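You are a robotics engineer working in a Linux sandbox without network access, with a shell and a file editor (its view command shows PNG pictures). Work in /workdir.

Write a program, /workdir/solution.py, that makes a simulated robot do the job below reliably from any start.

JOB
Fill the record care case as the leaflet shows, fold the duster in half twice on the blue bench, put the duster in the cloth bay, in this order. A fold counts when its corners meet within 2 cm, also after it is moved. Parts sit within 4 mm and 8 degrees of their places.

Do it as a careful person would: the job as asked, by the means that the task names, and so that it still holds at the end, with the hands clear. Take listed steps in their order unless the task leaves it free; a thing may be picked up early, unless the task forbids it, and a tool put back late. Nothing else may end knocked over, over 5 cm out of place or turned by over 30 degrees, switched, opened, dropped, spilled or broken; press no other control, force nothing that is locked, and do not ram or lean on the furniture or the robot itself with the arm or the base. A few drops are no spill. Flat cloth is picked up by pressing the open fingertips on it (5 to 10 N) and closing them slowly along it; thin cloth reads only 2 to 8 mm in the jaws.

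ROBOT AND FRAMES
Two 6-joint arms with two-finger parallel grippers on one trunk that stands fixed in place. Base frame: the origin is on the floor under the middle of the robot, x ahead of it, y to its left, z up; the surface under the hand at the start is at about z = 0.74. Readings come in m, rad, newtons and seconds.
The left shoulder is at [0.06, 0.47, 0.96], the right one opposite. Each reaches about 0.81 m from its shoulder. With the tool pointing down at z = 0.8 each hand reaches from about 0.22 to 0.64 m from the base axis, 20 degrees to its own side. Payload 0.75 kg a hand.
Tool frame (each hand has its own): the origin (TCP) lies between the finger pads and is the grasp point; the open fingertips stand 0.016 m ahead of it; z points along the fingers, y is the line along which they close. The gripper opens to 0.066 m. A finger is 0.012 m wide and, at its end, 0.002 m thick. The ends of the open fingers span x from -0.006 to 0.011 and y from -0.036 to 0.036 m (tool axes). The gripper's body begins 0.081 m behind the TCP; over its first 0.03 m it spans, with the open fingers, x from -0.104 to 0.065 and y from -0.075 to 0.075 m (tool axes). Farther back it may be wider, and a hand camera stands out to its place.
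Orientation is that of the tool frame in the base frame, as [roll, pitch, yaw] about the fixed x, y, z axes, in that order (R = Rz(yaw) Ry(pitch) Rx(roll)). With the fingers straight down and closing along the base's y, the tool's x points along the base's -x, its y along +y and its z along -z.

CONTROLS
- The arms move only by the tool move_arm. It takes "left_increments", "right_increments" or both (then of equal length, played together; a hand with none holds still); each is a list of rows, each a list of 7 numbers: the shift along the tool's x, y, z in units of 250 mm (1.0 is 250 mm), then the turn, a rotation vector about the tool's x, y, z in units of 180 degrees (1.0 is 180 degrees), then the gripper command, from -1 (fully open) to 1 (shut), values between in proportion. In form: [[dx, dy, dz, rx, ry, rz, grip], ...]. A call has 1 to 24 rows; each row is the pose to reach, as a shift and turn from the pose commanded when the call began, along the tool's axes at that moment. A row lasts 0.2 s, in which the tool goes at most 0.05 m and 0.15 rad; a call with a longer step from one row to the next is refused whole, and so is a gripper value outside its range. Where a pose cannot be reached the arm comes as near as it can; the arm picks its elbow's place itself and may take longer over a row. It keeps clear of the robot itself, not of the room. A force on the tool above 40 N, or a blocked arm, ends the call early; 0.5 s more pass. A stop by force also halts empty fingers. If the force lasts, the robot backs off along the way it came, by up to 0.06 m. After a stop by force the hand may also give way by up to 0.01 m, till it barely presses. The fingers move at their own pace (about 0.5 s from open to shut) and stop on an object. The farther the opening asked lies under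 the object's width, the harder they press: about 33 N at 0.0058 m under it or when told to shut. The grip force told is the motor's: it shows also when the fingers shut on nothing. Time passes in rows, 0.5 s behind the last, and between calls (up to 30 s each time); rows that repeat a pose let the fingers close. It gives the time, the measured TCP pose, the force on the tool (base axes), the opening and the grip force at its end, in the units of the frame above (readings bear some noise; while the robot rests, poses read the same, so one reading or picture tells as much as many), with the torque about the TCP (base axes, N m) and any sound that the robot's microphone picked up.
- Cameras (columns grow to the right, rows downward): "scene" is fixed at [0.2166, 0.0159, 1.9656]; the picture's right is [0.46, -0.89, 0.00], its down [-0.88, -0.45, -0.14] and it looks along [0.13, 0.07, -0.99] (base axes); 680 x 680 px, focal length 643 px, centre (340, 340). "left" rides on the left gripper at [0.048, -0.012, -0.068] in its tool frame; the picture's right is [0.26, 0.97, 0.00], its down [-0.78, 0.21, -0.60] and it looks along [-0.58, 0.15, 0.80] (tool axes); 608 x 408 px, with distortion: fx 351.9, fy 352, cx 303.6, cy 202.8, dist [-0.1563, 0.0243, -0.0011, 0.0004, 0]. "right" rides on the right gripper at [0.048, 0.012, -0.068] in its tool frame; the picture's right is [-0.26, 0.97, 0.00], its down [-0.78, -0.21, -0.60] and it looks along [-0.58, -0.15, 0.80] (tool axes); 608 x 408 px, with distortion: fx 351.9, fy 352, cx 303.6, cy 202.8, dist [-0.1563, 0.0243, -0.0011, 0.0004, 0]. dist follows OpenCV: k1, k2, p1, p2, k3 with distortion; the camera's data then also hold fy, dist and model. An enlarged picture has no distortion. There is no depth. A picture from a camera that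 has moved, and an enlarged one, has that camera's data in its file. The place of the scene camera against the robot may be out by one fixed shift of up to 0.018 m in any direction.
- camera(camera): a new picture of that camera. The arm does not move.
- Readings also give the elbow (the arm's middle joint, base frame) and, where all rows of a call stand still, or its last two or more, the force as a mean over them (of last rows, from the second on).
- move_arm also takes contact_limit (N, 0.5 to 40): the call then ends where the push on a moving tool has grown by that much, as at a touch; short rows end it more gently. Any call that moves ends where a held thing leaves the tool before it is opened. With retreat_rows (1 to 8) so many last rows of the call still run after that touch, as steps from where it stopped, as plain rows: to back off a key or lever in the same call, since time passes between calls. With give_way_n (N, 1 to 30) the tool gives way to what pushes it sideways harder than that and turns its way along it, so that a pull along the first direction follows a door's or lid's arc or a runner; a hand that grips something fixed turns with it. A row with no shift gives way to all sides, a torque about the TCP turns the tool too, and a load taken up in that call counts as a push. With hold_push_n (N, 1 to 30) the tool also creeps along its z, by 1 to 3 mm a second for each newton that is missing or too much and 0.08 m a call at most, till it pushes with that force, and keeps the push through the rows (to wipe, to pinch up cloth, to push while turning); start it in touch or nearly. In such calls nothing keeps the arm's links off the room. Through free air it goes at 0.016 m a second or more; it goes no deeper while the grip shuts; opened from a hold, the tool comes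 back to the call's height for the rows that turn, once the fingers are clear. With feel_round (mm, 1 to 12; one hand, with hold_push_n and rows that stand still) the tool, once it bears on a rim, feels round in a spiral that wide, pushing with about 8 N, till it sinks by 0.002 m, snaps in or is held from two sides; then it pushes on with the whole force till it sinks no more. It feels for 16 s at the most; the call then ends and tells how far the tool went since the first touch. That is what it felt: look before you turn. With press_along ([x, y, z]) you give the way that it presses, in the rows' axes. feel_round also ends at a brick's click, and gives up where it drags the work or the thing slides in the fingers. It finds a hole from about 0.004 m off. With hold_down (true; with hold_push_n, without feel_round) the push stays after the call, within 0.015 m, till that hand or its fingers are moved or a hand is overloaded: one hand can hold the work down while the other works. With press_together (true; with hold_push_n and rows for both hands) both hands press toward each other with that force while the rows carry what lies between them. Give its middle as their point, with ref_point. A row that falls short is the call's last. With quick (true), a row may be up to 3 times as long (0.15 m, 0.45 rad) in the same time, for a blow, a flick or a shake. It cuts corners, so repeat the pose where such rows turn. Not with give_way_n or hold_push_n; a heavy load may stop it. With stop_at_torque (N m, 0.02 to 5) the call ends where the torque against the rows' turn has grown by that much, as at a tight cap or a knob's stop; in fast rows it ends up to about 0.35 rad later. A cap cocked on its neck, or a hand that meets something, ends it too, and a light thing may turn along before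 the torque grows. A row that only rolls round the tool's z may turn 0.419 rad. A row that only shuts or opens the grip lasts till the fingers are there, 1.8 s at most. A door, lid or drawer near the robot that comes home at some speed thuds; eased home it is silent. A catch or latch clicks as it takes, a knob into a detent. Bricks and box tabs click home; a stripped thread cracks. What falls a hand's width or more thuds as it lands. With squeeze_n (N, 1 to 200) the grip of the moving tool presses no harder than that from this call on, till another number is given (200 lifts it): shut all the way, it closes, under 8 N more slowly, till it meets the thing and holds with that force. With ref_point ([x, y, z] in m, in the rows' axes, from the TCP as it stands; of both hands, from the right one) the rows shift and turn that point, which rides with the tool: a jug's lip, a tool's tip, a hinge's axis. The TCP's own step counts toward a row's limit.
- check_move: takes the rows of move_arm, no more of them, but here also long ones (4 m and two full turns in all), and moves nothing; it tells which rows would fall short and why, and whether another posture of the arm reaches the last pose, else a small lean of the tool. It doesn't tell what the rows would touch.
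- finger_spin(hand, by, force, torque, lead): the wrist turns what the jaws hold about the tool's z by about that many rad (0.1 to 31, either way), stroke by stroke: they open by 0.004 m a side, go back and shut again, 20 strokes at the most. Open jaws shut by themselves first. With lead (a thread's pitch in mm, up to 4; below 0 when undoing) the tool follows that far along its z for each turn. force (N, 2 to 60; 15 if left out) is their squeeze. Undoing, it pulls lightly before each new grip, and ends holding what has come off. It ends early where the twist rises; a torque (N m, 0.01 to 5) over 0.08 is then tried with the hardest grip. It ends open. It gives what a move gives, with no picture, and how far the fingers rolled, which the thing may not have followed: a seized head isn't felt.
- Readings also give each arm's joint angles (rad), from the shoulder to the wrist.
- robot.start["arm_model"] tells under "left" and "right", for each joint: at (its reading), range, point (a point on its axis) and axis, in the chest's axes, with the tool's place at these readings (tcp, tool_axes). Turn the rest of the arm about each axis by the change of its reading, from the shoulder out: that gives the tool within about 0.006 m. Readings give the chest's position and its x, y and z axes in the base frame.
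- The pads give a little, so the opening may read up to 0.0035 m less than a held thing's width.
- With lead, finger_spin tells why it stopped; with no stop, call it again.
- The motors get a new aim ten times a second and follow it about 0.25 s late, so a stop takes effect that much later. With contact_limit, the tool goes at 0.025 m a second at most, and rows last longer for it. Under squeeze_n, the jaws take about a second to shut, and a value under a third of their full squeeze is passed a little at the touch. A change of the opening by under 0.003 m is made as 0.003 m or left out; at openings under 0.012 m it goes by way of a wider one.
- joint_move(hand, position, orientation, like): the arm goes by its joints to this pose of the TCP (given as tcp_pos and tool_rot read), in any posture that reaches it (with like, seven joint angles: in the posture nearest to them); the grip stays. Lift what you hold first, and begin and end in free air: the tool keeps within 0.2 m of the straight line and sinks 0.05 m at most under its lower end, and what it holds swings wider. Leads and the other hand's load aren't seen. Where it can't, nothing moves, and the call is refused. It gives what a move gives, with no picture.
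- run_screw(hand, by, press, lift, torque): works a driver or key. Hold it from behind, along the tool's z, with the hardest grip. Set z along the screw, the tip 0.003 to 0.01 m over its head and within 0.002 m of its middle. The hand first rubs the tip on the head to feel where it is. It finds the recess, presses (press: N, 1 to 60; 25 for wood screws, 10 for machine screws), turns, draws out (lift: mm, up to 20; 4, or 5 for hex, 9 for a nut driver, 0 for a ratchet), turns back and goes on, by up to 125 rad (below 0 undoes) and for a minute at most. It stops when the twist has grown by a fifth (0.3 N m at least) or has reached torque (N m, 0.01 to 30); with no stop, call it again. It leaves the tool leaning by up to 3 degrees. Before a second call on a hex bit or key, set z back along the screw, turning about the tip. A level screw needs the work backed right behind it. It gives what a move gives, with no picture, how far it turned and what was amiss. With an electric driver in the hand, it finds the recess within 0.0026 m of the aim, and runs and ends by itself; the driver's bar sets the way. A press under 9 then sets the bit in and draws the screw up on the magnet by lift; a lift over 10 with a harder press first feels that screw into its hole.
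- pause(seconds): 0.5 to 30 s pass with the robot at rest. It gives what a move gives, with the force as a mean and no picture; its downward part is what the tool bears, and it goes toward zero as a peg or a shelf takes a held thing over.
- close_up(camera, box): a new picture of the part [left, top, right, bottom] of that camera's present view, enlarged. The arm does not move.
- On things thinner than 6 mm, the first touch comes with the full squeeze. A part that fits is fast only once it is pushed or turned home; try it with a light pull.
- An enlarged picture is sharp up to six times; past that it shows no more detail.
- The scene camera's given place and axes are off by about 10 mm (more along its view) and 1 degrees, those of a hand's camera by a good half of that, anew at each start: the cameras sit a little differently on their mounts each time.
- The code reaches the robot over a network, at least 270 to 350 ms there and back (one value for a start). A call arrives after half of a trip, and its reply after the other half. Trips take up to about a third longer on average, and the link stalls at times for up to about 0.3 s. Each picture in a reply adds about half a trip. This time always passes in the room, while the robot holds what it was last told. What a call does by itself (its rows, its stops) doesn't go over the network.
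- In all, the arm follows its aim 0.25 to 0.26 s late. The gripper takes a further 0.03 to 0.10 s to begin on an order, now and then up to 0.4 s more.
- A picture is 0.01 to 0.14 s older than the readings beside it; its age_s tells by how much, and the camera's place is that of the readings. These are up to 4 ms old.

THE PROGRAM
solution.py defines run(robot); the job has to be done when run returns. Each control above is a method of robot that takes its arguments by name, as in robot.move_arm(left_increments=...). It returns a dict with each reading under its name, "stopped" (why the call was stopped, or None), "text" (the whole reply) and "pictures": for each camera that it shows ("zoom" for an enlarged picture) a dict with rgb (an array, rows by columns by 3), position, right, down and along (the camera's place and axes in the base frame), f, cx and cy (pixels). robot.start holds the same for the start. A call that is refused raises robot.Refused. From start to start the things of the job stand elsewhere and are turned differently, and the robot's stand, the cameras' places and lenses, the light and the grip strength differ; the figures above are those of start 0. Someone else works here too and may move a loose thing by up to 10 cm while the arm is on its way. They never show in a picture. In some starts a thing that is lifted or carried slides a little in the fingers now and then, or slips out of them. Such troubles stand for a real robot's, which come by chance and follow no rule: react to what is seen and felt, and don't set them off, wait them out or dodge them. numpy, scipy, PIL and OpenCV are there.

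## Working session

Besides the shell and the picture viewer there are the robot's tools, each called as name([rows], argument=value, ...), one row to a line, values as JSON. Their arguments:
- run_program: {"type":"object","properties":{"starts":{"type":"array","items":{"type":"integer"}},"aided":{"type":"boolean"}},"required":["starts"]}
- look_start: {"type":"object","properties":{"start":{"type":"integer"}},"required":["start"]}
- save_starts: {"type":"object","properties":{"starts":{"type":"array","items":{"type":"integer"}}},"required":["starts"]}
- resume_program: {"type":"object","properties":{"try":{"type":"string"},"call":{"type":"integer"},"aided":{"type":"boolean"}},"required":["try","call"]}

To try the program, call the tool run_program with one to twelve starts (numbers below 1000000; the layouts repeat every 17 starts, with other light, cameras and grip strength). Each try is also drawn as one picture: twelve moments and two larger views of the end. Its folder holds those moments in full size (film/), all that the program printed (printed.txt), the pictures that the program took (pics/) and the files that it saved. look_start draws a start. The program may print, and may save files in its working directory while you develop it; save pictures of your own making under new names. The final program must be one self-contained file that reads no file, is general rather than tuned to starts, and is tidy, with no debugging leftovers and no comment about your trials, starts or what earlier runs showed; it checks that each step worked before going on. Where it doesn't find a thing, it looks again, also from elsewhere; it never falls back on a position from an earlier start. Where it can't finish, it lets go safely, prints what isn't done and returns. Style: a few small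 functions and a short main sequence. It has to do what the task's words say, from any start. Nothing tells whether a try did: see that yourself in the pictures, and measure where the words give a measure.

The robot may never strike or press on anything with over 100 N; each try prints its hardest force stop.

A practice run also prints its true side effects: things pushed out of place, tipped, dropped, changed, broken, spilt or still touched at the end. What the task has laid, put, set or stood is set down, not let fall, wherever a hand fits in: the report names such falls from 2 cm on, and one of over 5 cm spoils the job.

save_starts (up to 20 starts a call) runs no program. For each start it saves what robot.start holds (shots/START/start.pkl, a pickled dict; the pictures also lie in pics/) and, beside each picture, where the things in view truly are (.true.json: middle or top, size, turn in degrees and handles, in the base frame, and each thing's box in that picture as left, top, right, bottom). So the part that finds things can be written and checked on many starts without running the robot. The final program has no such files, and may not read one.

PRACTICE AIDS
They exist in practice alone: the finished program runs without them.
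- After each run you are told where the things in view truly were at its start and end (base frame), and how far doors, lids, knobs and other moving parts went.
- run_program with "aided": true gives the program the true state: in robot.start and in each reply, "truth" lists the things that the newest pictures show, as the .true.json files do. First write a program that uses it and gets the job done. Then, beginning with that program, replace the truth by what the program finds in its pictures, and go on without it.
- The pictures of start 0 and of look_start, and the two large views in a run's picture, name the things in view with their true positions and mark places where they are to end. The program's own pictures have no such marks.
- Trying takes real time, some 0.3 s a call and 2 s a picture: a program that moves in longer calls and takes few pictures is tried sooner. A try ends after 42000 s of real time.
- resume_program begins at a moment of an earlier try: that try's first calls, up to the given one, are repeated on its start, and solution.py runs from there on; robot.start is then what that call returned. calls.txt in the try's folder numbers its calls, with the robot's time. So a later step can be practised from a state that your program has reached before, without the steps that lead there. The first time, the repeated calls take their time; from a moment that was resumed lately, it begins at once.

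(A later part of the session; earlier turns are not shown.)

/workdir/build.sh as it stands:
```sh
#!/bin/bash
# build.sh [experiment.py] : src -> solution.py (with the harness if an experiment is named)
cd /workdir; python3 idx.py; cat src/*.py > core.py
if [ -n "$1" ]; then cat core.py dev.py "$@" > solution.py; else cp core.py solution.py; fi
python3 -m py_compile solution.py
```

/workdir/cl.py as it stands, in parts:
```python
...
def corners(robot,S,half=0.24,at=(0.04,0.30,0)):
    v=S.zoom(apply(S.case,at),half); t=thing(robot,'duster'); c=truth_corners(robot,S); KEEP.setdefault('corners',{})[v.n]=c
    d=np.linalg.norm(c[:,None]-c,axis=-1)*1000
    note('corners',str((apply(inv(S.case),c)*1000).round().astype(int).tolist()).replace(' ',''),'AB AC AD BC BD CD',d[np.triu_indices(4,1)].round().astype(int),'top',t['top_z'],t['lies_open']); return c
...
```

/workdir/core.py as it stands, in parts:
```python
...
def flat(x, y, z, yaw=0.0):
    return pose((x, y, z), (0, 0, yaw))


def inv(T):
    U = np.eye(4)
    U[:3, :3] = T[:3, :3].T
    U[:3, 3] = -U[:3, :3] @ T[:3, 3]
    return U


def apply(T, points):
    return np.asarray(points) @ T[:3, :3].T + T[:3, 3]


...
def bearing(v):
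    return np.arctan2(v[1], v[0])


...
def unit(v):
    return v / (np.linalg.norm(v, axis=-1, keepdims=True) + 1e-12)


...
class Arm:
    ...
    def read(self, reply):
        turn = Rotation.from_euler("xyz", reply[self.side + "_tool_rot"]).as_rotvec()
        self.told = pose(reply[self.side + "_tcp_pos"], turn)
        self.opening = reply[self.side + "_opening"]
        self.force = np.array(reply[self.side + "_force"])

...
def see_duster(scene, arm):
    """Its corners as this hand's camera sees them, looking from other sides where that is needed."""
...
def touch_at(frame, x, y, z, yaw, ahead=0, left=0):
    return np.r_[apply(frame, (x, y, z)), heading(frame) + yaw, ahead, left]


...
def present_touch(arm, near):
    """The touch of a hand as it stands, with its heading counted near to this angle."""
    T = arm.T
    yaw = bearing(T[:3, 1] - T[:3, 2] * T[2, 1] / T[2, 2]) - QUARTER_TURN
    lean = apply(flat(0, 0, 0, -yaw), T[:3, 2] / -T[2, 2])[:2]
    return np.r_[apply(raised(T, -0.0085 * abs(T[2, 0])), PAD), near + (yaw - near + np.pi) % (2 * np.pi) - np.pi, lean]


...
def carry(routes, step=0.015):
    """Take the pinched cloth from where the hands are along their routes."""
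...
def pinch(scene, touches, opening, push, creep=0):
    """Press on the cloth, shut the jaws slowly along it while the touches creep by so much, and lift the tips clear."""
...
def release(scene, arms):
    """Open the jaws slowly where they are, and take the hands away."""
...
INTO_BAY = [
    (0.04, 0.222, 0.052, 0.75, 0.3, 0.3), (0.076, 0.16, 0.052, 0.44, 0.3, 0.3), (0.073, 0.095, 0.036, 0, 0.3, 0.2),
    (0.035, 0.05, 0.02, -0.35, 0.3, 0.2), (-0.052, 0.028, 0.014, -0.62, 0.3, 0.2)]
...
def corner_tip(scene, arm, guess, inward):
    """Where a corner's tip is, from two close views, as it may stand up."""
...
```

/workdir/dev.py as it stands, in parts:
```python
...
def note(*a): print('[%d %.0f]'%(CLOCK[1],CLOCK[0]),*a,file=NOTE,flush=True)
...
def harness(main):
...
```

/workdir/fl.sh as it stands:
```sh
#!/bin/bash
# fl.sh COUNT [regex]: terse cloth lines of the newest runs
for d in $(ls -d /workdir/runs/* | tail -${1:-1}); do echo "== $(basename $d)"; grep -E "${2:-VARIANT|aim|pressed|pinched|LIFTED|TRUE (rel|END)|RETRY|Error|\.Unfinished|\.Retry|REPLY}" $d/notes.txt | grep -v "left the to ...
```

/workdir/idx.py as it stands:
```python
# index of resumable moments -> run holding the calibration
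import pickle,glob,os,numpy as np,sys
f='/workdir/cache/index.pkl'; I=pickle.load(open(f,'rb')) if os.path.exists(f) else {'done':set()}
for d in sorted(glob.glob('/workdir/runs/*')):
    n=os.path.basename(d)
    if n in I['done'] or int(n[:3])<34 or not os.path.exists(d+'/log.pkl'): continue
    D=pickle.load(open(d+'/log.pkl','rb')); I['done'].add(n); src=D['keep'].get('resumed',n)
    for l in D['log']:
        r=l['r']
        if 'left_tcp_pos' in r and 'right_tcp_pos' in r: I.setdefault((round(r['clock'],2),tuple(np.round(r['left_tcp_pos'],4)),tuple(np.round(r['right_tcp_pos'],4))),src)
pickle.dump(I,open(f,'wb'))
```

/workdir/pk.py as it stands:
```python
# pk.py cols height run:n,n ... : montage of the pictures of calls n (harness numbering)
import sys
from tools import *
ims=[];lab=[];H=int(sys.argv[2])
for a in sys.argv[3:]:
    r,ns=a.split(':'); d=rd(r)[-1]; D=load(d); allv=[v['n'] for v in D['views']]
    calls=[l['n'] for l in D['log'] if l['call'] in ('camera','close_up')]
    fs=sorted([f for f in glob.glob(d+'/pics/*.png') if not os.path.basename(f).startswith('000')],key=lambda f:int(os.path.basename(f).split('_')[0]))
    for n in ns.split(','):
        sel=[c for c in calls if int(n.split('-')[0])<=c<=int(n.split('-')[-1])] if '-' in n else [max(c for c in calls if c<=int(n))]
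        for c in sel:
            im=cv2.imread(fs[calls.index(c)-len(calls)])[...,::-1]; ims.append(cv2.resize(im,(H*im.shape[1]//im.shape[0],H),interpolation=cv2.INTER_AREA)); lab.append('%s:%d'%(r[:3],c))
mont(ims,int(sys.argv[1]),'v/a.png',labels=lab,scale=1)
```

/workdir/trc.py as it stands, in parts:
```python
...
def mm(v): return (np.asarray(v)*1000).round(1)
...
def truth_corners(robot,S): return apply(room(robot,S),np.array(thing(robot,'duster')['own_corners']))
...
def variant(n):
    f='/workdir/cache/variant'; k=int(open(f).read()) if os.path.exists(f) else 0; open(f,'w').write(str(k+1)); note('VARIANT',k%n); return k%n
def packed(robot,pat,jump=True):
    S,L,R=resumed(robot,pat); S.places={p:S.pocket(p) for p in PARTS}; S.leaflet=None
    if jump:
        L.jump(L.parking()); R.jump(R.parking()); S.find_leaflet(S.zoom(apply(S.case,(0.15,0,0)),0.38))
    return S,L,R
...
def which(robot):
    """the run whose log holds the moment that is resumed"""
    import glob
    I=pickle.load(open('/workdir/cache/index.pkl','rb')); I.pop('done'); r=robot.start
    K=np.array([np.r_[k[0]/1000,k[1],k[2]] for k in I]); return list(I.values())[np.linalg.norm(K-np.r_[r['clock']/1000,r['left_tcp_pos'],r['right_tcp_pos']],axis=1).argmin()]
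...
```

```bash
cd /workdir && grep -h SEATED runs/127*/notes.txt | sed -E 's/^\[[0-9]+ [0-9]+\] SEATED //; s/  +/ /g' | sort | awk '{printf "%s | ", $0; if (NR%2==0) print ""}' | cut -c1-200; tail -12 runs/127_start69/notes.txt | cut -c1-200
```

```text
bl True m 1.17 [-0.7 -0.1 -0.2] perch 1.17 [-0.6 -0. -0.1] 0.6 | bl True m 1.18 [ 0.6 0.2 -0.2] perch 1.17 [ 0.6 0.3 -0.1] 0.3 | 
bl True m 1.23 [-0.3 0.7 -0.3] perch 1.23 [-0.2 1. -0.1] 0.6 | bl True m 1.24 [ 0.4 0.9 -0.3] perch 1.24 [ 0.5 1.1 -0.1] 0.7 | 
bl True m 1.32 [ 1.1 0.1 -0. ] perch 1.31 [1.1 0.5 0.3] 0.6 | bl True m 1.63 [-0.9 -0.5 -0.2] perch 1.63 [-0.9 -0.7 0. ] 0.6 | 
bl True m 1.64 [-0.3 0.5 -0.1] perch 1.64 [-0.3 0.3 0.1] 0.5 | bl True m 1.66 [-0.1 -0.8 -0.3] perch 1.64 [-0.2 -1.1 -0. ] 0.8 | 
bl True m 1.67 [-0.4 -0.2 -0.1] perch 1.66 [-1.7 -1.5 1.8] 3.0 | bl True m 1.70 [ 1. -0.1 -0.1] perch 1.70 [ 1. -0.3 0.1] 0.9 | 
bl True m 1.71 [ 0.4 -0.7 -0. ] perch 1.70 [ 0.4 -1.1 0.4] 0.2 | rb False m 0.96 [-0. 0.8 0.1] perch 1.55 [-3. 1.5 2.2] 2.1 | 
rb True m 1.32 [-0.1 -0.2 0.3] perch 0.97 [ 1.4 -0.7 3.7] 1.8 | rb True m 1.54 [ 0.6 -0.2 0.5] perch 1.59 [0.2 2.5 1.9] 0.9 | 
rb True m 1.54 [0.4 0.6 0.6] perch 1.47 [-0.2 1.7 3.5] 1.9 | rb True m 1.60 [-0.7 0.9 0.4] perch 1.54 [-1. 2.9 2.3] 0.8 | 
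rb True m 1.61 [ 0.4 -0.1 0.5] perch 1.49 [-0.5 -0.1 4.1] 1.3 | rb True m 1.67 [-0. 0.7 0.2] perch 1.68 [-1.5 1.3 4.2] 2.4 | 
rb True m 1.67 [0.3 0.5 0.4] perch 1.54 [-0. 2. 1.5] 0.8 | rb True m 1.68 [0.8 0.8 0.3] perch 1.46 [0.7 3.5 1.7] 1.4 | 
rb True m 1.73 [0.1 0.9 0.4] perch 1.53 [-0.3 1.2 3.4] 0.9 | rb True m 1.75 [0.6 0.4 0.5] perch 1.64 [-0.5 -0.5 4.8] 1.0 | 
rw True m 1.39 [ 0.4 0.1 -0.4] perch 1.39 [ 0.4 0.1 -0.4] 0.1 | rw True m 1.39 [ 0.7 1.1 -0.3] perch 1.51 [ 1. 1.2 -0.4] 0.4 | 
rw True m 1.43 [ 0.3 0.3 -0.3] perch 1.43 [ 0.4 0.4 -0.3] 0.7 | rw True m 1.46 [ 0.4 0.1 -0.5] perch 1.44 [ 0.7 0.3 -0.7] 0.4 | 
rw True m 1.46 [-0.4 -0.1 -0.5] perch 1.26 [-3.1 -1.3 2.9] 6.4 | rw True m 1.48 [ 0.6 0.8 -0.1] perch 1.50 [ 0.7 0.9 -0.2] 0.2 | 
rw True m 1.48 [ 0.8 -0.1 -0.5] perch 1.49 [ 1. 0.1 -0.7] 0.5 | rw True m 1.49 [ 0.4 0.4 -0.4] perch 1.51 [ 0.6 0.6 -0.6] 0.4 | 
rw True m 1.50 [ 0.4 -0.6 -0.5] perch 1.12 [-0.1 -2.3 0.5] 8.0 | rw True m 1.50 [-0.2 -0.2 -0.5] perch 1.18 [-0.8 -2.2 0.5] 7.3 | 
rw True m 1.53 [-0.7 0.4 -0.1] perch 1.13 [-0.9 -0.9 0.4] 7.1 | sa True m 1.70 [ 0.2 -0.3 0.6] perch 1.70 [ 0.1 -0.6 1. ] 0.2 | 
sa True m 1.70 [-0.1 -0.7 0.3] perch 1.70 [-0.1 -0.9 0.5] 0.4 | sa True m 1.70 [-0.4 -0.3 0.6] perch 1.70 [-0.4 -0.4 0.8] 0.2 | 
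sa True m 1.70 [-0.7 -0.3 0.6] perch 1.70 [-0.7 -0.5 0.9] 0.3 | sa True m 1.70 [1. 0.5 0.6] perch 1.70 [0.8 0.4 0.9] 0.2 | 
sa True m 1.71 [ 0.9 -0.4 0.4] perch 1.70 [ 0.8 -0.5 0.6] 0.3 | sa True m 1.71 [-0.2 0.4 0.6] perch 1.70 [-0.3 0.2 0.8] 0.0 | 
sa True m 1.71 [-0.5 0.9 0.8] perch 1.72 [-0.6 0.4 1.4] 0.3 | sa True m 1.72 [-0.3 -1. 0.5] perch 1.72 [-0.3 -1.2 0.8] 0.2 | 
sa True m 1.73 [0.2 0.3 0.5] perch 1.73 [0.2 0.1 0.8] 0.3 | sa True m 1.85 [-0.4 0.3 0.5] perch 1.85 [-0.5 0.6 0.9] 0.2 | 
sb True m 0.29 [0. 0. 0.] perch 0.24 [0. 0. 4.] 0.0 | sb True m 1.25 [ 1. 0.6 -0. ] perch 1.18 [1.2 1.9 1.3] 4.0 | 
sb True m 1.25 [-0.2 1.9 0.3] perch 1.23 [-0.3 1.6 2.3] 0.8 | sb True m 1.36 [-0. 0.2 0.4] perch 1.36 [0.2 1. 1.3] 0.6 | 
sb True m 1.36 [-0. 0.8 -0. ] perch 1.24 [-0.1 1.2 1.8] 2.1 | sb True m 1.36 [0.1 0.6 0. ] perch 1.19 [0.3 0.8 2.8] 3.9 | 
sb True m 1.39 [-0.5 -0.3 0.2] perch 1.30 [-0.3 1. 0.2] 2.6 | sb True m 1.43 [ 0.4 -0.2 0.1] perch 1.00 [-0.2 -2.9 2.6] 6.5 | 
sb True m 1.44 [-0. 1.2 0.5] perch 1.43 [-0.1 0.7 1.4] 0.5 | sb True m 1.44 [0.3 0. 0.3] perch 1.39 [ 0.2 -0.3 0.9] 0.2 | 
sfb True m 1.23 [ 0. 0. -0.4] perch 1.23 [ 0. 0. -0.5] 0.8 | sfb True m 1.24 [ 0.1 -0.4 -0.2] perch 1.23 [ 0.1 -0.4 -0.2] 0.3 | 
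sfb True m 1.26 [-0.1 0.1 -0.2] perch 1.28 [-0.1 0.2 0. ] 0.2 | sfb True m 1.28 [0.6 0.6 0.2] perch 1.32 [-0.1 0.7 3.3] 0.9 | 
sfb True m 1.29 [-0.5 1.2 0.9] perch 1.32 [-0.6 1.4 1.1] 0.7 | sfb True m 1.30 [-1.4 1.8 0.7] perch 1.34 [-1.4 2. 1.1] 0.3 | 
sfb True m 1.33 [-0.5 0.2 0.1] perch 1.34 [-0.5 0.2 0.5] 0.1 | sfb True m 1.40 [ 0.2 0.8 -0.2] perch 1.39 [ 0.2 0.8 -0.2] 0.5 | 
sfb True m 1.41 [0.8 0.1 0.2] perch 1.41 [0.9 0.2 0.4] 0.3 | sfb True m 1.46 [-1.2 1.8 1. ] perch 1.43 [-1.2 2. 1.2] 0.1 | 
ssp False m 1.19 [ 1.1 -0.3 0.1] perch 1.40 [1.1 2.2 1. ] 5.3 | ssp True m 0.79 [ 0.5 -1.4 0. ] perch 0.91 [ 1.2 -0.8 4.8] 6.3 | 
ssp True m 1.09 [ 0.8 -1.2 -0.1] perch 1.11 [ 2.2 1.9 10.5] 8.8 | ssp True m 1.43 [ 0.5 -0.5 1. ] perch 1.13 [ 0.5 -2.2 7.2] 7.1 | 
ssp True m 1.49 [ 1.3 -0.2 0.8] perch 1.21 [0.8 0.2 3.1] 2.0 | ssp True m 1.58 [0.4 0.2 0.2] perch 1.55 [ 0.1 -2. 2. ] 3.7 | 
ssp True m 1.68 [ 0.5 -0.2 0.3] perch 1.64 [-0.9 -1.2 1.9] 2.6 | ssp True m 1.68 [-0.2 -0.6 0.7] perch 1.73 [-0.4 -0.8 1.3] 0.9 | 
ssp True m 1.75 [-1.1 -0.5 0.7] perch 1.54 [-1.2 -0.4 2.7] 0.7 | ssp True m 1.76 [ 0.3 -0.5 0.4] perch 1.60 [ 0.4 -1.3 1.6] 2.3 | 
ssp True m 1.86 [0.2 0.5 0.8] perch 1.82 [ 0.3 -0. 1.4] 0.7 | wb True m 1.25 [-1. 1.8 0.4] perch 1.23 [-1.2 2.1 0.5] 1.7 | 
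wb True m 1.30 [-1.3 1.4 0.6] perch 1.31 [-1.9 1.8 0.7] 1.9 | wb True m 1.35 [-1. 0.8 0.6] perch 1.34 [-1. 0.8 0.7] 1.4 | 
wb True m 1.41 [-1.5 0.8 0.4] perch 1.43 [-1.8 1. 0.5] 1.3 | wb True m 1.52 [-0.3 0.2 0.5] perch 1.52 [-0.3 0.2 0.5] 0.6 | 
wb True m 1.53 [-0.2 -1.9 1.2] perch 1.53 [-0.4 -2.1 1.3] 1.4 | wb True m 1.57 [-0.1 0.1 0.2] perch 1.62 [-0.1 0.1 0.6] 0.4 | 
wb True m 1.66 [-0.6 -0.5 0.1] perch 1.65 [-0.6 -0.6 0.5] 0.3 | wb True m 1.68 [-0.1 0.3 0.4] perch 1.69 [-0.1 0.3 0.9] 0.2 | 
wb True m 1.70 [-0.2 -0.6 0.1] perch 1.73 [-0.2 -0.7 0.3] 0.3 | 
    ~~~~~~~~~~~^^^^^^^^^^^^^^^^^^^^^^^^^^^^^^^^^^
  File "solution.py", line 606, in follow
    play({self: self.leads(path, rest)})
    ~~~~^^^^^^^^^^^^^^^^^^^^^^^^^^^^^^^^
  File "solution.py", line 666, in play
    check(batch, arm.robot.move_arm(**{arm.side + "_increments": [arm.row(T) for T in batch[arm]] for arm in batch}))
    ~~~~~^^^^^^^^^^^^^^^^^^^^^^^^^^^^^^^^^^^^^^^^^^^^^^^^^^^^^^^^^^^^^^^^^^^^^^^^^^^^^^^^^^^^^^^^^^^^^^^^^^^^^^^^^^^^
  File "solution.py", line 652, in check
    raise Retry(reply["stopped"] or "out of reach")
<run_path>.Retry: out of reach

[27 61] cpu 3.833314871
```

```bash
cd /workdir && for s in 66 72 73; do echo == $s; ls runs/127_start$s | tr '\n' ' '; tail -6 runs/127_start$s/notes.txt | cut -c1-220; tail -3 runs/127_start$s/calls.txt | cut -c1-200; cat runs/127_start$s/printed.txt | tail -3; done; echo; sed -n '/PACKED/,/pinched/p' runs/127_start74/notes.txt | cut -c1-200
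```

```text
== 66
notes.txt pics printed.txt solution.py [255 656] see l [[-59,271],[238,301],[199,591],[-98,546]] spans [[298,301],[278,293]] off [[-1,-1],[0,-1],[-1,0],[-5,2]]
[255 656] slide [86,326,0] -1.47 -> [23,266,0] -1.57
[258 667] pressed [('l', '[1,0,2]', 'roll', np.float64(0.0), 'lean', 0.0, 11.0)]
[260 674]   move [ 0.2 -0.8  2.3] z 59.9 F [ 1.7 -2.3 -0.1]
[263 681] TRUE released [[-101,532,1],[-120,235,1],[176,220,1],[192,516,1]] d [298 417 293 296 420 296] top 0.743
[269 698] see l [[-122,233],[173,220],[192,516],[-101,533]] spans [[295,294],[301,296]] off [[0,-1],[2,2],[3,0],[0,0]]
== 72
notes.txt pics printed.txt solution.py [261 685] PACKED
[267 700] see l [[-59,270],[239,301],[200,592],[-98,546]] spans [[299,302],[278,294]] off [[-1,-1],[0,0],[-2,0],[-6,1]]
[267 700] slide [86,325,0] -1.47 -> [21,265,0] -1.57
[270 712] pressed [('l', '[1,0,2]', 'roll', np.float64(0.003), 'lean', 0.0, 11.0)]
[272 718]   move [-0.1  0.1  1.5] z 59.7 F [-2.9  2.3 -0.3]
[275 725] TRUE released [[-103,534,1],[-122,237,1],[173,221,1],[190,517,1]] d [298 417 293 295 419 296] top 0.743
== 73
notes.txt pics printed.txt solution.py [248 659] see l [[-59,271],[238,302],[198,593],[-99,546]] spans [[299,301],[278,293]] off [[0,-1],[0,-1],[-1,-1],[-4,0]]
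[248 659] slide [85,326,0] -1.49 -> [23,268,0] -1.57
[251 670] pressed [('l', '[1,-1,2]', 'roll', np.float64(0.005), 'lean', 0.0, 11.0)]
[253 676]   move [ 1.4 -1.   2. ] z 60.4 F [ 6.2 -6.2 -2.2]
[256 684] TRUE released [[-106,534,1],[-121,236,1],[176,225,1],[187,522,1]] d [298 418 293 297 420 297] top 0.743
[262 702] see l [[-123,235],[173,226],[187,522],[-106,535]] spans [[296,294],[300,296]] off [[0,-1],[2,1],[3,-1],[0,0]]

[267 684] PACKED
[273 700] see l [[-58,272],[239,301],[200,592],[-97,546]] spans [[298,301],[277,293]] off [[-2,-1],[-1,-2],[-2,0],[-6,1]]
[273 700] slide [86,326,0] -1.46 -> [24,266,0] -1.57
[276 711] pressed [('l', '[1,0,2]', 'roll', np.float64(0.003), 'lean', -0.0, 13.0)]
[278 718]   move [ 0.4 -1.1  2.2] z 60.4 F [-0.5 -0.6 -0.7]
[281 726] TRUE released [[-100,531,1],[-119,234,1],[176,218,1],[193,515,1]] d [298 417 293 295 420 297] top 0.743
[287 744] see l [[-120,234],[175,219],[194,515],[-99,533]] spans [[295,294],[300,297]] off [[-1,-2],[1,1],[1,-1],[-1,0]]
[293 764] see r [[-121,234],[174,219],[194,515],[-98,534]] spans [[296,292],[301,297]] off [[-2,-3],[2,0],[2,-1],[-1,0]]
[297 784] pressed [('r', '[2,1,2]', 'roll', np.float64(0.002), 'lean', 0.5, 15.0), ('l', '[2,0,3]', 'roll', np.float64(-0.008), 'lean', -0.0, 19.0)]
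[301 790] REPLY move_arm stopped in row 1 (left hand): the held thing left the tool; the commanded pose is now the measured one
[305 796] REPLY move_arm stopped in row 1 (left hand): the held thing left the tool; the commanded pose is now the measured one
[311 808] pinched [('r', 1.6), ('l', 1.8)]tail: cannot open 'runs/127_start66/calls.txt' for reading: No such file or directory
tail: cannot open 'runs/127_start72/calls.txt' for reading: No such file or directory
tail: cannot open 'runs/127_start73/calls.txt' for reading: No such file or directory
```

```bash
cd /workdir && for s in 66 67 68 69 70 71 72 73 74 75 76 77; do d=runs/127_start$s; echo "$s start $(stat -c %y $d/solution.py | cut -c12-19) last note $(stat -c %y $d/notes.txt | cut -c12-19) pics $(ls $d/pics | grep -c png) first $(stat -c %y $d/pics/$(ls -tr $d/pics | head -1) | cut -c12-19) last $(stat -c %y $d/pics/$(ls -t $d/pics | head -1) | cut -c12-19) $(grep cpu $d/notes.txt)"; done; df -h /workdir | tail -1; du -sh runs; free -m | head -2
```

```text
66 start 07:53:54 last note 08:02:41 pics 70 first 00:00:00 last 00:00:00 
67 start 07:53:54 last note 08:24:29 pics 88 first 00:00:00 last 00:00:00 [377 1024] cpu 83.964009492
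68 start 07:53:42 last note 08:17:50 pics 80 first 00:00:00 last 00:00:00 [330 861] cpu 83.584472947
69 start 07:53:57 last note 07:54:43 pics 15 first 00:00:00 last 00:00:00 [27 61] cpu 3.833314871
70 start 07:53:55 last note 08:27:18 pics 99 first 00:00:00 last 00:00:00 [458 1204] cpu 87.066917961
71 start 07:53:42 last note 08:28:53 pics 100 first 00:00:00 last 00:00:00 [458 1251] cpu 78.05894755
72 start 07:53:42 last note 08:02:49 pics 69 first 00:00:00 last 00:00:00 
73 start 07:53:41 last note 08:02:47 pics 66 first 00:00:00 last 00:00:00 
74 start 07:53:42 last note 08:25:52 pics 95 first 00:00:00 last 00:00:00 [425 1124] cpu 84.995913531
75 start 07:53:57 last note 08:24:49 pics 92 first 00:00:00 last 00:00:00 [386 1016] cpu 82.812698568
76 start 07:53:40 last note 08:18:29 pics 80 first 00:00:00 last 00:00:00 [335 875] cpu 80.694475892
77 start 07:53:56 last note 08:00:43 pics 52 first 00:00:00 last 00:00:00 [195 503] cpu 24.795586933
/dev/vda        252G  5.3G   76G   7% /
3.7G	runs
               total        used        free      shared  buff/cache   available
Mem:            3984         280        3772          13         112        3704
```

```bash
cd /workdir; for d in runs/126_start6[01245] runs/127_start{67,70,71,74,75}; do echo "$(basename $d) $(grep -E 'tip |pressed|pinched' $d/notes.txt | tail -3 | sed -E "s/np.float64//g; s/[()']//g; s/, / /g; s/^\[([0-9]+) [0-9]+\]/\1/" | tr '\n' ';')"; grep "TRUE released" $d/notes.txt | tail -2 | sed -E 's/.*released //' ; done; python3 pk.py 3 250 127_start67:345,361,377 127_start71:426,442,458 127_start74:393,409,425 127_start75:353,369,386
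```

```text
126_start60 400 tip [-6,1,0];402 pressed [r [1,3,3] roll 0.049 lean 0.46 26.0];415 pinched [r 3.6];
[[-126,380,1],[-127,373,3],[-132,374,2],[-127,378,1]] d [7 9 2 5 5 6] top 0.751
[[96,119,23],[93,123,25],[94,126,26],[96,120,25]] d [5 8 2 3 4 6] top 0.766
126_start61 348 tip [-13,-1,0];350 pressed [r [2,2,3] roll 0.054 lean 0.36 23.0];362 pinched [r 2.3];
[[-127,374,1],[-129,388,2],[-130,390,1],[-128,372,1]] d [14 16  2  2 16 18] top 0.766
[[66,138,7],[80,139,8],[81,142,7],[65,142,7]] d [14 16  4  3 15 16] top 0.772
126_start62 360 tip [-12,4,0];362 pressed [r [-2,1,3] roll 0.047 lean 0.52 22.0];375 pinched [r 2.2];
[[-131,372,1],[-133,373,4],[-133,375,2],[-132,372,1]] d [4 4 1 3 3 3] top 0.763
[[47,158,7],[37,167,10],[36,169,9],[50,163,8]] d [14 16  6  2 14 15] top 0.773
126_start64 391 tip [-7,0,0];393 pressed [r [0,1,2] roll 0.054 lean 0.51 24.0];405 pinched [r 2.6];
[[-129,374,1],[-130,373,4],[-131,375,3],[-130,374,2]] d [3 3 1 2 2 2] top 0.75
[[96,125,17],[83,135,12],[84,135,12],[93,129,16]] d [17 16  5  1 12 12] top 0.767
126_start65 386 tip [-10,-2,0];388 pressed [r [0,2,2] roll 0.052 lean 0.48 23.0];402 pinched [r 2.7];
[[-127,383,1],[-130,384,3],[-130,386,2],[-129,381,1]] d [4 4 3 2 4 5] top 0.753
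[[67,154,7],[60,157,9],[61,156,8],[61,155,7]] d [8 6 6 2 3 1] top 0.765
127_start67 347 tip [-10,11,0];349 pressed [r [0,2,1] roll 0.048 lean 0.48 25.0];361 pinched [r 2.2];
[[-128,382,1],[-133,378,3],[-135,379,2],[-134,378,1]] d [7 8 7 2 2 2] top 0.759
[[37,179,17],[17,176,25],[16,179,27],[20,179,25]] d [22 23 19  4  4  4] top 0.777
127_start70 425 tip [-14,6,0];427 pressed [r [1,1,2] roll 0.047 lean 0.47 24.0];442 pinched [r 2.3];
[[-127,372,1],[-133,371,4],[-133,375,2],[-129,370,1]] d [7 7 3 4 5 6] top 0.758
[[67,154,7],[52,162,10],[53,165,9],[67,156,8]] d [17 18  2  3 16 17] top 0.77
127_start71 427 tip [-10,-2,0];429 pressed [r [1,2,2] roll 0.052 lean 0.44 28.0];442 pinched [r 2.6];
[[-124,376,1],[-126,377,4],[-126,378,2],[-126,375,1]] d [4 3 2 2 4 3] top 0.753
[[96,125,15],[81,137,11],[82,136,10],[93,128,14]] d [20 18  4  2 15 14] top 0.763
127_start74 394 tip [-9,-1,0];396 pressed [r [1,2,2] roll 0.047 lean 0.44 25.0];409 pinched [r 2.6];
[[-127,376,1],[-128,374,3],[-128,376,2],[-127,375,1]] d [3 1 1 2 2 2] top 0.751
[[95,131,7],[78,142,10],[79,140,9],[92,133,7]] d [20 18  4  2 17 15] top 0.766
127_start75 354 tip [-23,-10,0];356 pressed [r [0,1,2] roll 0.05 lean 0.35 25.0];369 pinched [r 2.1];
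[[-113,551,1],[-116,561,2],[-117,563,1],[-115,548,1]] d [10 13  4  2 13 15] top 0.768
[[79,144,7],[68,150,10],[72,150,9],[76,145,7]] d [13  9  3  4 10  7] top 0.764
```

View /workdir/v/a.png

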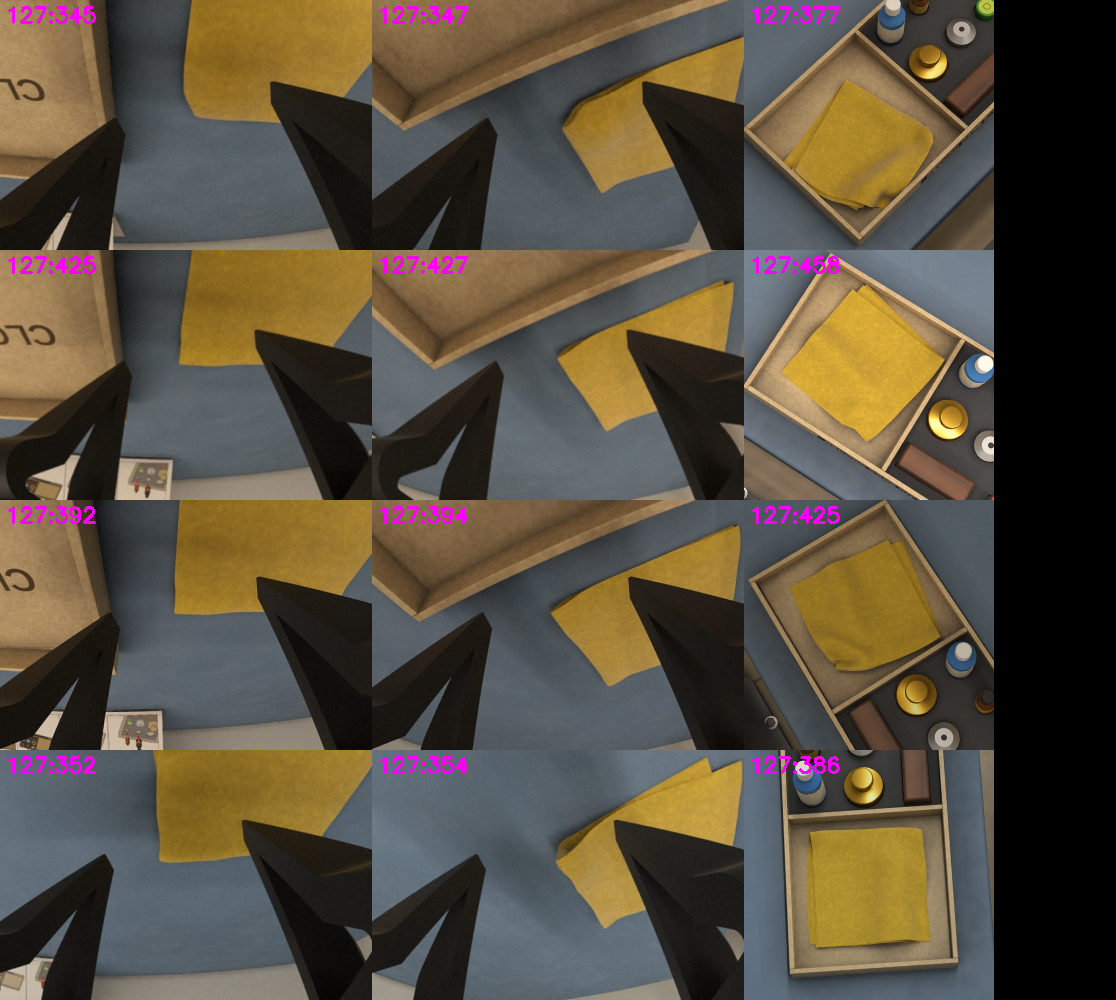

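```bash
cd /workdir && cat > e58.py <<'E'
def halves(S,label,ref=[None]):
    """top half minus bottom half, in the quarter's own frame (x toward crease 2, y toward the free edges)"""
    S.robot.camera(camera='scene'); c=apply(inv(S.case),truth_corners(S.robot,S))*1000
    d=np.linalg.norm(c[:,None]-c,axis=-1); O=apply(inv(S.case),present_touch(ARM[0],0)[:3])*1000 if ARM[0].grip==0 or ref[0] is None else ref[0]
    if label=='start': O=TIP[0]
    ref[0]=O; k=unit((c.mean(0)-O)[:2]); R_=np.array([[-k[0]+k[1],-k[1]-k[0]],[k[0]+k[1],k[1]-k[0]]])/np.sqrt(2)
    rel=(c[1:,:2]-c[0,:2])@R_.T
    note('H',label,'rot',round(np.degrees(bearing(k))-135),'1,2,3-0',str(rel.round().astype(int).tolist()).replace(' ',''),'max',round(d.max()),'open',mm(ARM[0].opening))
ARM=[None]; TIP=[None]
def stow2(S,arm,fore=0.007,w0=0.03,gap=0.002,push=20,r0=0.05,r1=0.07,turn=0,route=INTO_BAY):
    ARM[0]=arm; corners=see_duster(S,arm); inward=unit(corners[3]-corners[1])
    ahead,tip=np.cross(inward,(0,0,1)),corner_tip(S,arm,corners[1],inward); TIP[0]=apply(inv(S.case),tip)*1000
    halves(S,'start'); tip=tip+fore*ahead; inward=apply(flat(0,0,0,turn),inward); ahead=np.cross(inward,(0,0,1))
    touch=np.r_[tip+(w0/2-gap)*inward,bearing(ahead),0.2,r0]
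    pinch(S,{arm:touch},w0,push,np.r_[(w0/2+0.002)*inward,0,0,r1]); halves(S,'pinched')
    for k,t in enumerate(route): carry({arm:[touch_at(S.case,*t)]},0.01); halves(S,'way%d'%k)
    release(S,[arm]); halves(S,'end')
VARS=[dict(),dict(fore=0.012),dict(w0=0.022),dict(fore=0.001)]
def main(robot):
    S,L,R=packed(robot,which(robot),False); v=VARS[variant(len(VARS))]; note('VARIANT',v); stow2(S,R,**v)
run=harness(main)
E
echo 0 > cache/variant; ./build.sh trc.py e58.py; sed -n 375,379p runs/127_start74/calls.txt
```

```text
375 989.5 s move_arm
376 992.5 s move_arm
377 993.1 s close_up
378 993.9 s camera
379 1000.2 s move_arm
```

resume_program(try="127_start74", call=377, aided=true)

```text
start 74: the program ran to its end; ended at 1091 s after 47 calls; force stops 0; side effects: none; picture: runs/128_start74/film.png
truly, at the start (base frame, m): wash bottle middle [0.654, -0.119, 0.788], turned -104.0 degrees; stylus fluid bottle middle [0.691, -0.204, 0.771], turned -108.0 degrees; stylus brush middle [0.551, -0.305, 0.761], turned -102.0 degrees; record weight middle [0.633, -0.049, 0.762], turned -87.0 degrees; single adapter middle [0.566, -0.147, 0.754], turned -69.0 degrees; bubble level middle [0.608, -0.239, 0.753], turned -111.0 degrees; record brush middle [0.545, -0.042, 0.755], turned -100.0 degrees; spare stylus pod middle [0.548, -0.225, 0.756], turned -54.0 degrees; duster middle [0.47, 0.271, 0.742], its own corners [[0.301, 0.39, 0.741], [0.341, 0.115, 0.741], [0.637, 0.146, 0.741], [0.594, 0.438, 0.741]], 98% lying open; blue bench top [0.625, 0.1, 0.74], turned -90.0 degrees; cloth bay top [0.4, -0.071, 0.746], turned -90.0 degrees; record care case middle [0.4, -0.155, 0.755], turned -90.0 degrees
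truly, at the end (base frame, m): wash bottle middle [0.466, -0.2, 0.794], turned -165.0 degrees; stylus fluid bottle middle [0.466, -0.256, 0.777], turned -168.0 degrees; stylus brush middle [0.467, -0.308, 0.767], turned -9.0 degrees; record weight middle [0.401, -0.204, 0.768], turned -56.0 degrees; single adapter middle [0.4, -0.265, 0.76], turned -24.0 degrees; bubble level middle [0.4, -0.313, 0.759], turned -5.0 degrees; record brush middle [0.335, -0.225, 0.761], turned 90.0 degrees; spare stylus pod middle [0.335, -0.31, 0.762], turned 0.0 degrees; duster middle [0.422, -0.088, 0.75], its own corners [[0.496, -0.046, 0.773], [0.494, -0.044, 0.777], [0.495, -0.043, 0.776], [0.495, -0.045, 0.775]], 25% lying open; blue bench top [0.625, 0.1, 0.74], turned -90.0 degrees; cloth bay top [0.4, -0.071, 0.746], turned -90.0 degrees
```

```bash
cd /workdir; W=200 ./fl.sh 1 'VARIANT \{| H |Error|Retry|Unfin'
```

```text
== 128_start74
0 VARIANT {}
12 H start rot 3 1,2,3-0 [[-1,-2],[-1,0],[0,-1]] max 3 open 66.0
29 H pinched rot 3 1,2,3-0 [[-1,-1],[-2,-1],[-1,-1]] max 3 open 2.5
31 H way0 rot -13 1,2,3-0 [[-2,0],[-2,1],[-1,0]] max 4 open 2.5
33 H way1 rot -37 1,2,3-0 [[-1,-1],[-2,0],[-1,-1]] max 3 open 2.5
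35 H way2 rot -59 1,2,3-0 [[-1,0],[-2,0],[-1,0]] max 2 open 2.5
37 H way3 rot -82 1,2,3-0 [[0,-1],[-1,0],[0,-1]] max 4 open 2.5
39 H way4 rot -106 1,2,3-0 [[-1,-2],[-3,-2],[-1,-1]] max 5 open 2.5
47 H end rot -106 1,2,3-0 [[-1,-2],[-3,-2],[-1,-1]] max 5 open 19.7
```

```bash
cd /workdir && python3 - <<'E'
s=open('e58.py').read()
s=s.replace("route=INTO_BAY):","route=INTO_BAY,cont=False,step=0.01):").replace("    for k,t in enumerate(route): carry({arm:[touch_at(S.case,*t)]},0.01); halves(S,'way%d'%k)\n","    for k,ts in enumerate([route] if cont else [[t] for t in route]): carry({arm:[touch_at(S.case,*t) for t in ts]},step); halves(S,'way%d'%k)\n")
s=s.replace("VARS=[dict(),dict(fore=0.012),dict(w0=0.022),dict(fore=0.001)]","VARS=[dict(cont=True),dict(fore=0.002),dict(fore=0.012,cont=True)]")
open('e58.py','w').write(s)
E
echo 0 > cache/variant; ./build.sh trc.py e58.py; sed -n '/tip /,$p' runs/127_start74/notes.txt | cut -c1-160 | head -12; grep -E "tip |pressed|REPLY" runs/128_start74/notes.txt | cut -c1-160
```

```text
[394 1047] tip [-9,-1,0]
[396 1056] pressed [('r', '[1,2,2]', 'roll', np.float64(0.047), 'lean', 0.44, 25.0)]
[403 1066] REPLY move_arm stopped in row 1 (right hand): the held thing left the tool; the commanded pose is now the measured one
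[409 1076] pinched [('r', 2.6)]
[416 1096]   move [-1.  -0.5 -2.8] z 68.1 F [ 0.4  3.7 -0.1]
[419 1105] TRUE released [[95,131,7],[78,142,10],[79,140,9],[92,133,7]] d [20 18  4  2 17 15] top 0.766
[425 1124] TRUE END [[95,131,7],[78,142,10],[79,140,9],[92,133,7]] d [20 18  4  2 17 15] top 0.766
[425 1124] IN_BAY True
[425 1124] DONE
[425 1124] cpu 84.995913531
[11 1026] tip [-9,-1,0]
[14 1035] pressed [('r', '[4,0,2]', 'roll', np.float64(0.04), 'lean', 0.44, 22.0)]
[22 1046] REPLY move_arm stopped in row 1 (right hand): the held thing left the tool; the commanded pose is now the measured one
```

resume_program(try="127_start74", call=377, aided=true)

```text
start 74: the program ran to its end; ended at 1083 s after 40 calls; force stops 0; side effects: none; picture: runs/129_start74/film.png
truly, at the start (base frame, m): wash bottle middle [0.654, -0.119, 0.788], turned -104.0 degrees; stylus fluid bottle middle [0.691, -0.204, 0.771], turned -108.0 degrees; stylus brush middle [0.551, -0.305, 0.761], turned -102.0 degrees; record weight middle [0.633, -0.049, 0.762], turned -87.0 degrees; single adapter middle [0.566, -0.147, 0.754], turned -69.0 degrees; bubble level middle [0.608, -0.239, 0.753], turned -111.0 degrees; record brush middle [0.545, -0.042, 0.755], turned -100.0 degrees; spare stylus pod middle [0.548, -0.225, 0.756], turned -54.0 degrees; duster middle [0.47, 0.271, 0.742], its own corners [[0.301, 0.39, 0.741], [0.341, 0.115, 0.741], [0.637, 0.146, 0.741], [0.594, 0.438, 0.741]], 98% lying open; blue bench top [0.625, 0.1, 0.74], turned -90.0 degrees; cloth bay top [0.4, -0.071, 0.746], turned -90.0 degrees; record care case middle [0.4, -0.155, 0.755], turned -90.0 degrees
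truly, at the end (base frame, m): wash bottle middle [0.466, -0.2, 0.794], turned -165.0 degrees; stylus fluid bottle middle [0.466, -0.256, 0.777], turned -168.0 degrees; stylus brush middle [0.467, -0.308, 0.767], turned -9.0 degrees; record weight middle [0.401, -0.204, 0.768], turned -56.0 degrees; single adapter middle [0.4, -0.265, 0.76], turned -24.0 degrees; bubble level middle [0.4, -0.313, 0.759], turned -5.0 degrees; record brush middle [0.335, -0.225, 0.761], turned 90.0 degrees; spare stylus pod middle [0.335, -0.31, 0.762], turned 0.0 degrees; duster middle [0.421, -0.09, 0.75], its own corners [[0.496, -0.051, 0.772], [0.495, -0.05, 0.778], [0.495, -0.047, 0.778], [0.496, -0.05, 0.775]], 25% lying open; blue bench top [0.625, 0.1, 0.74], turned -90.0 degrees; cloth bay top [0.4, -0.071, 0.746], turned -90.0 degrees
```

resume_program(try="127_start74", call=377, aided=true)

```text
start 74: the program ran to its end; ended at 1091 s after 47 calls; force stops 0; side effects: none; picture: runs/130_start74/film.png
truly, at the start (base frame, m): wash bottle middle [0.654, -0.119, 0.788], turned -104.0 degrees; stylus fluid bottle middle [0.691, -0.204, 0.771], turned -108.0 degrees; stylus brush middle [0.551, -0.305, 0.761], turned -102.0 degrees; record weight middle [0.633, -0.049, 0.762], turned -87.0 degrees; single adapter middle [0.566, -0.147, 0.754], turned -69.0 degrees; bubble level middle [0.608, -0.239, 0.753], turned -111.0 degrees; record brush middle [0.545, -0.042, 0.755], turned -100.0 degrees; spare stylus pod middle [0.548, -0.225, 0.756], turned -54.0 degrees; duster middle [0.47, 0.271, 0.742], its own corners [[0.301, 0.39, 0.741], [0.341, 0.115, 0.741], [0.637, 0.146, 0.741], [0.594, 0.438, 0.741]], 98% lying open; blue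 bench top [0.625, 0.1, 0.74], turned -90.0 degrees; cloth bay top [0.4, -0.071, 0.746], turned -90.0 degrees; record care case middle [0.4, -0.155, 0.755], turned -90.0 degrees
truly, at the end (base frame, m): wash bottle middle [0.466, -0.2, 0.794], turned -165.0 degrees; stylus fluid bottle middle [0.466, -0.256, 0.777], turned -168.0 degrees; stylus brush middle [0.467, -0.308, 0.767], turned -9.0 degrees; record weight middle [0.401, -0.204, 0.768], turned -56.0 degrees; single adapter middle [0.4, -0.265, 0.76], turned -24.0 degrees; bubble level middle [0.4, -0.313, 0.759], turned -5.0 degrees; record brush middle [0.335, -0.225, 0.761], turned 90.0 degrees; spare stylus pod middle [0.335, -0.31, 0.762], turned 0.0 degrees; duster middle [0.406, -0.079, 0.751], its own corners [[0.477, -0.015, 0.747], [0.476, -0.012, 0.749], [0.475, -0.014, 0.748], [0.477, -0.015, 0.748]], 25% lying open; blue bench top [0.625, 0.1, 0.74], turned -90.0 degrees; cloth bay top [0.4, -0.071, 0.746], turned -90.0 degrees
```

```bash
cd /workdir; W=200 ./fl.sh 2 'VARIANT \{| H |Error|Retry|Unfin|tip |pressed'
```

```text
== 129_start74
0 VARIANT {cont: True}
11 tip [-9,-1,0]
12 H start rot 3 1,2,3-0 [[-1,-2],[-1,0],[0,-1]] max 3 open 66.0
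14 pressed [r [4,0,2] roll 0.042 lean 0.44 22.0]
29 H pinched rot 3 1,2,3-0 [[-1,0],[-2,0],[-1,-1]] max 3 open 2.7
32 H way0 rot -107 1,2,3-0 [[-1,-1],[-4,-2],[-1,0]] max 7 open 2.7
40 H end rot -107 1,2,3-0 [[-1,-1],[-4,-2],[-1,0]] max 7 open 20.4
== 130_start74
0 VARIANT {fore: 0.002}
11 tip [-9,-1,0]
12 H start rot 3 1,2,3-0 [[-1,-2],[-1,0],[0,-1]] max 3 open 66.0
14 pressed [r [4,0,2] roll 0.041 lean 0.4 21.0]
29 H pinched rot 2 1,2,3-0 [[-2,-1],[-2,0],[-1,-1]] max 3 open 2.5
31 H way0 rot -6 1,2,3-0 [[-1,-1],[-1,0],[0,-1]] max 2 open 2.5
33 H way1 rot -30 1,2,3-0 [[-2,-1],[-1,-1],[0,-1]] max 4 open 2.5
35 H way2 rot -48 1,2,3-0 [[-1,-1],[1,-2],[-1,-1]] max 3 open 2.5
37 H way3 rot -73 1,2,3-0 [[-1,1],[1,1],[2,3]] max 8 open 2.5
39 H way4 rot -93 1,2,3-0 [[-2,-4],[0,-5],[1,-1]] max 5 open 2.5
47 H end rot -93 1,2,3-0 [[-3,-1],[-1,-2],[0,0]] max 4 open 20.1
```

```bash
cd /workdir && python3 - <<'E'
import re
s=open('e58.py').read()
s=re.sub(r"VARS=.*","VARS=[dict(cont=True),dict(cont=True,w0=0.026,gap=0.005),dict(cont=True,w0=0.022,gap=0.006)]",s).replace("which(robot),False","which(robot)")
open('e58.py','w').write(s)
E
echo 0 > cache/variant; ./build.sh trc.py e58.py
```

```text
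(no output)
```

resume_program(try="127_start74", call=377, aided=true)

```text
start 74: the program ran to its end; ended at 1087 s after 44 calls; force stops 0; side effects: none; picture: runs/131_start74/film.png
truly, at the start (base frame, m): wash bottle middle [0.654, -0.119, 0.788], turned -104.0 degrees; stylus fluid bottle middle [0.691, -0.204, 0.771], turned -108.0 degrees; stylus brush middle [0.551, -0.305, 0.761], turned -102.0 degrees; record weight middle [0.633, -0.049, 0.762], turned -87.0 degrees; single adapter middle [0.566, -0.147, 0.754], turned -69.0 degrees; bubble level middle [0.608, -0.239, 0.753], turned -111.0 degrees; record brush middle [0.545, -0.042, 0.755], turned -100.0 degrees; spare stylus pod middle [0.548, -0.225, 0.756], turned -54.0 degrees; duster middle [0.47, 0.271, 0.742], its own corners [[0.301, 0.39, 0.741], [0.341, 0.115, 0.741], [0.637, 0.146, 0.741], [0.594, 0.438, 0.741]], 98% lying open; blue bench top [0.625, 0.1, 0.74], turned -90.0 degrees; cloth bay top [0.4, -0.071, 0.746], turned -90.0 degrees; record care case middle [0.4, -0.155, 0.755], turned -90.0 degrees
truly, at the end (base frame, m): wash bottle middle [0.466, -0.2, 0.794], turned -165.0 degrees; stylus fluid bottle middle [0.466, -0.256, 0.777], turned -168.0 degrees; stylus brush middle [0.467, -0.308, 0.767], turned -9.0 degrees; record weight middle [0.401, -0.204, 0.768], turned -56.0 degrees; single adapter middle [0.4, -0.265, 0.76], turned -24.0 degrees; bubble level middle [0.4, -0.313, 0.759], turned -5.0 degrees; record brush middle [0.335, -0.225, 0.761], turned 90.0 degrees; spare stylus pod middle [0.335, -0.31, 0.762], turned 0.0 degrees; duster middle [0.406, -0.077, 0.751], its own corners [[0.481, -0.016, 0.747], [0.476, -0.011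, 0.749], [0.475, -0.012, 0.748], [0.482, -0.016, 0.748]], 25% lying open; blue bench top [0.625, 0.1, 0.74], turned -90.0 degrees; cloth bay top [0.4, -0.071, 0.746], turned -90.0 degrees
```

resume_program(try="127_start74", call=377, aided=true)

```text
start 74: the program ran to its end; ended at 1085 s after 43 calls; force stops 0; side effects: none; picture: runs/132_start74/film.png
truly, at the start (base frame, m): wash bottle middle [0.654, -0.119, 0.788], turned -104.0 degrees; stylus fluid bottle middle [0.691, -0.204, 0.771], turned -108.0 degrees; stylus brush middle [0.551, -0.305, 0.761], turned -102.0 degrees; record weight middle [0.633, -0.049, 0.762], turned -87.0 degrees; single adapter middle [0.566, -0.147, 0.754], turned -69.0 degrees; bubble level middle [0.608, -0.239, 0.753], turned -111.0 degrees; record brush middle [0.545, -0.042, 0.755], turned -100.0 degrees; spare stylus pod middle [0.548, -0.225, 0.756], turned -54.0 degrees; duster middle [0.47, 0.271, 0.742], its own corners [[0.301, 0.39, 0.741], [0.341, 0.115, 0.741], [0.637, 0.146, 0.741], [0.594, 0.438, 0.741]], 98% lying open; blue bench top [0.625, 0.1, 0.74], turned -90.0 degrees; cloth bay top [0.4, -0.071, 0.746], turned -90.0 degrees; record care case middle [0.4, -0.155, 0.755], turned -90.0 degrees
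truly, at the end (base frame, m): wash bottle middle [0.466, -0.2, 0.794], turned -165.0 degrees; stylus fluid bottle middle [0.466, -0.256, 0.777], turned -168.0 degrees; stylus brush middle [0.467, -0.308, 0.767], turned -9.0 degrees; record weight middle [0.401, -0.204, 0.768], turned -56.0 degrees; single adapter middle [0.4, -0.265, 0.76], turned -24.0 degrees; bubble level middle [0.4, -0.313, 0.759], turned -5.0 degrees; record brush middle [0.335, -0.225, 0.761], turned 90.0 degrees; spare stylus pod middle [0.335, -0.31, 0.762], turned 0.0 degrees; duster middle [0.418, -0.089, 0.75], its own corners [[0.496, -0.051, 0.771], [0.495, -0.05, 0.776], [0.495, -0.049, 0.775], [0.496, -0.05, 0.773]], 25% lying open; blue bench top [0.625, 0.1, 0.74], turned -90.0 degrees; cloth bay top [0.4, -0.071, 0.746], turned -90.0 degrees
```

resume_program(try="127_start74", call=377, aided=true)

```text
start 74: the program ran to its end; ended at 1090 s after 46 calls; force stops 0; side effects: none; picture: runs/133_start74/film.png
truly, at the start (base frame, m): wash bottle middle [0.654, -0.119, 0.788], turned -104.0 degrees; stylus fluid bottle middle [0.691, -0.204, 0.771], turned -108.0 degrees; stylus brush middle [0.551, -0.305, 0.761], turned -102.0 degrees; record weight middle [0.633, -0.049, 0.762], turned -87.0 degrees; single adapter middle [0.566, -0.147, 0.754], turned -69.0 degrees; bubble level middle [0.608, -0.239, 0.753], turned -111.0 degrees; record brush middle [0.545, -0.042, 0.755], turned -100.0 degrees; spare stylus pod middle [0.548, -0.225, 0.756], turned -54.0 degrees; duster middle [0.47, 0.271, 0.742], its own corners [[0.301, 0.39, 0.741], [0.341, 0.115, 0.741], [0.637, 0.146, 0.741], [0.594, 0.438, 0.741]], 98% lying open; blue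 bench top [0.625, 0.1, 0.74], turned -90.0 degrees; cloth bay top [0.4, -0.071, 0.746], turned -90.0 degrees; record care case middle [0.4, -0.155, 0.755], turned -90.0 degrees
truly, at the end (base frame, m): wash bottle middle [0.466, -0.2, 0.794], turned -165.0 degrees; stylus fluid bottle middle [0.466, -0.256, 0.777], turned -168.0 degrees; stylus brush middle [0.467, -0.308, 0.767], turned -9.0 degrees; record weight middle [0.401, -0.204, 0.768], turned -56.0 degrees; single adapter middle [0.4, -0.265, 0.76], turned -24.0 degrees; bubble level middle [0.4, -0.313, 0.759], turned -5.0 degrees; record brush middle [0.335, -0.225, 0.761], turned 90.0 degrees; spare stylus pod middle [0.335, -0.31, 0.762], turned 0.0 degrees; duster middle [0.403, -0.056, 0.748], its own corners [[0.472, 0.019, 0.747], [0.466, 0.018, 0.75], [0.467, 0.022, 0.748], [0.47, 0.02, 0.747]], 26% lying open; blue bench top [0.625, 0.1, 0.74], turned -90.0 degrees; cloth bay top [0.4, -0.071, 0.746], turned -90.0 degrees
```

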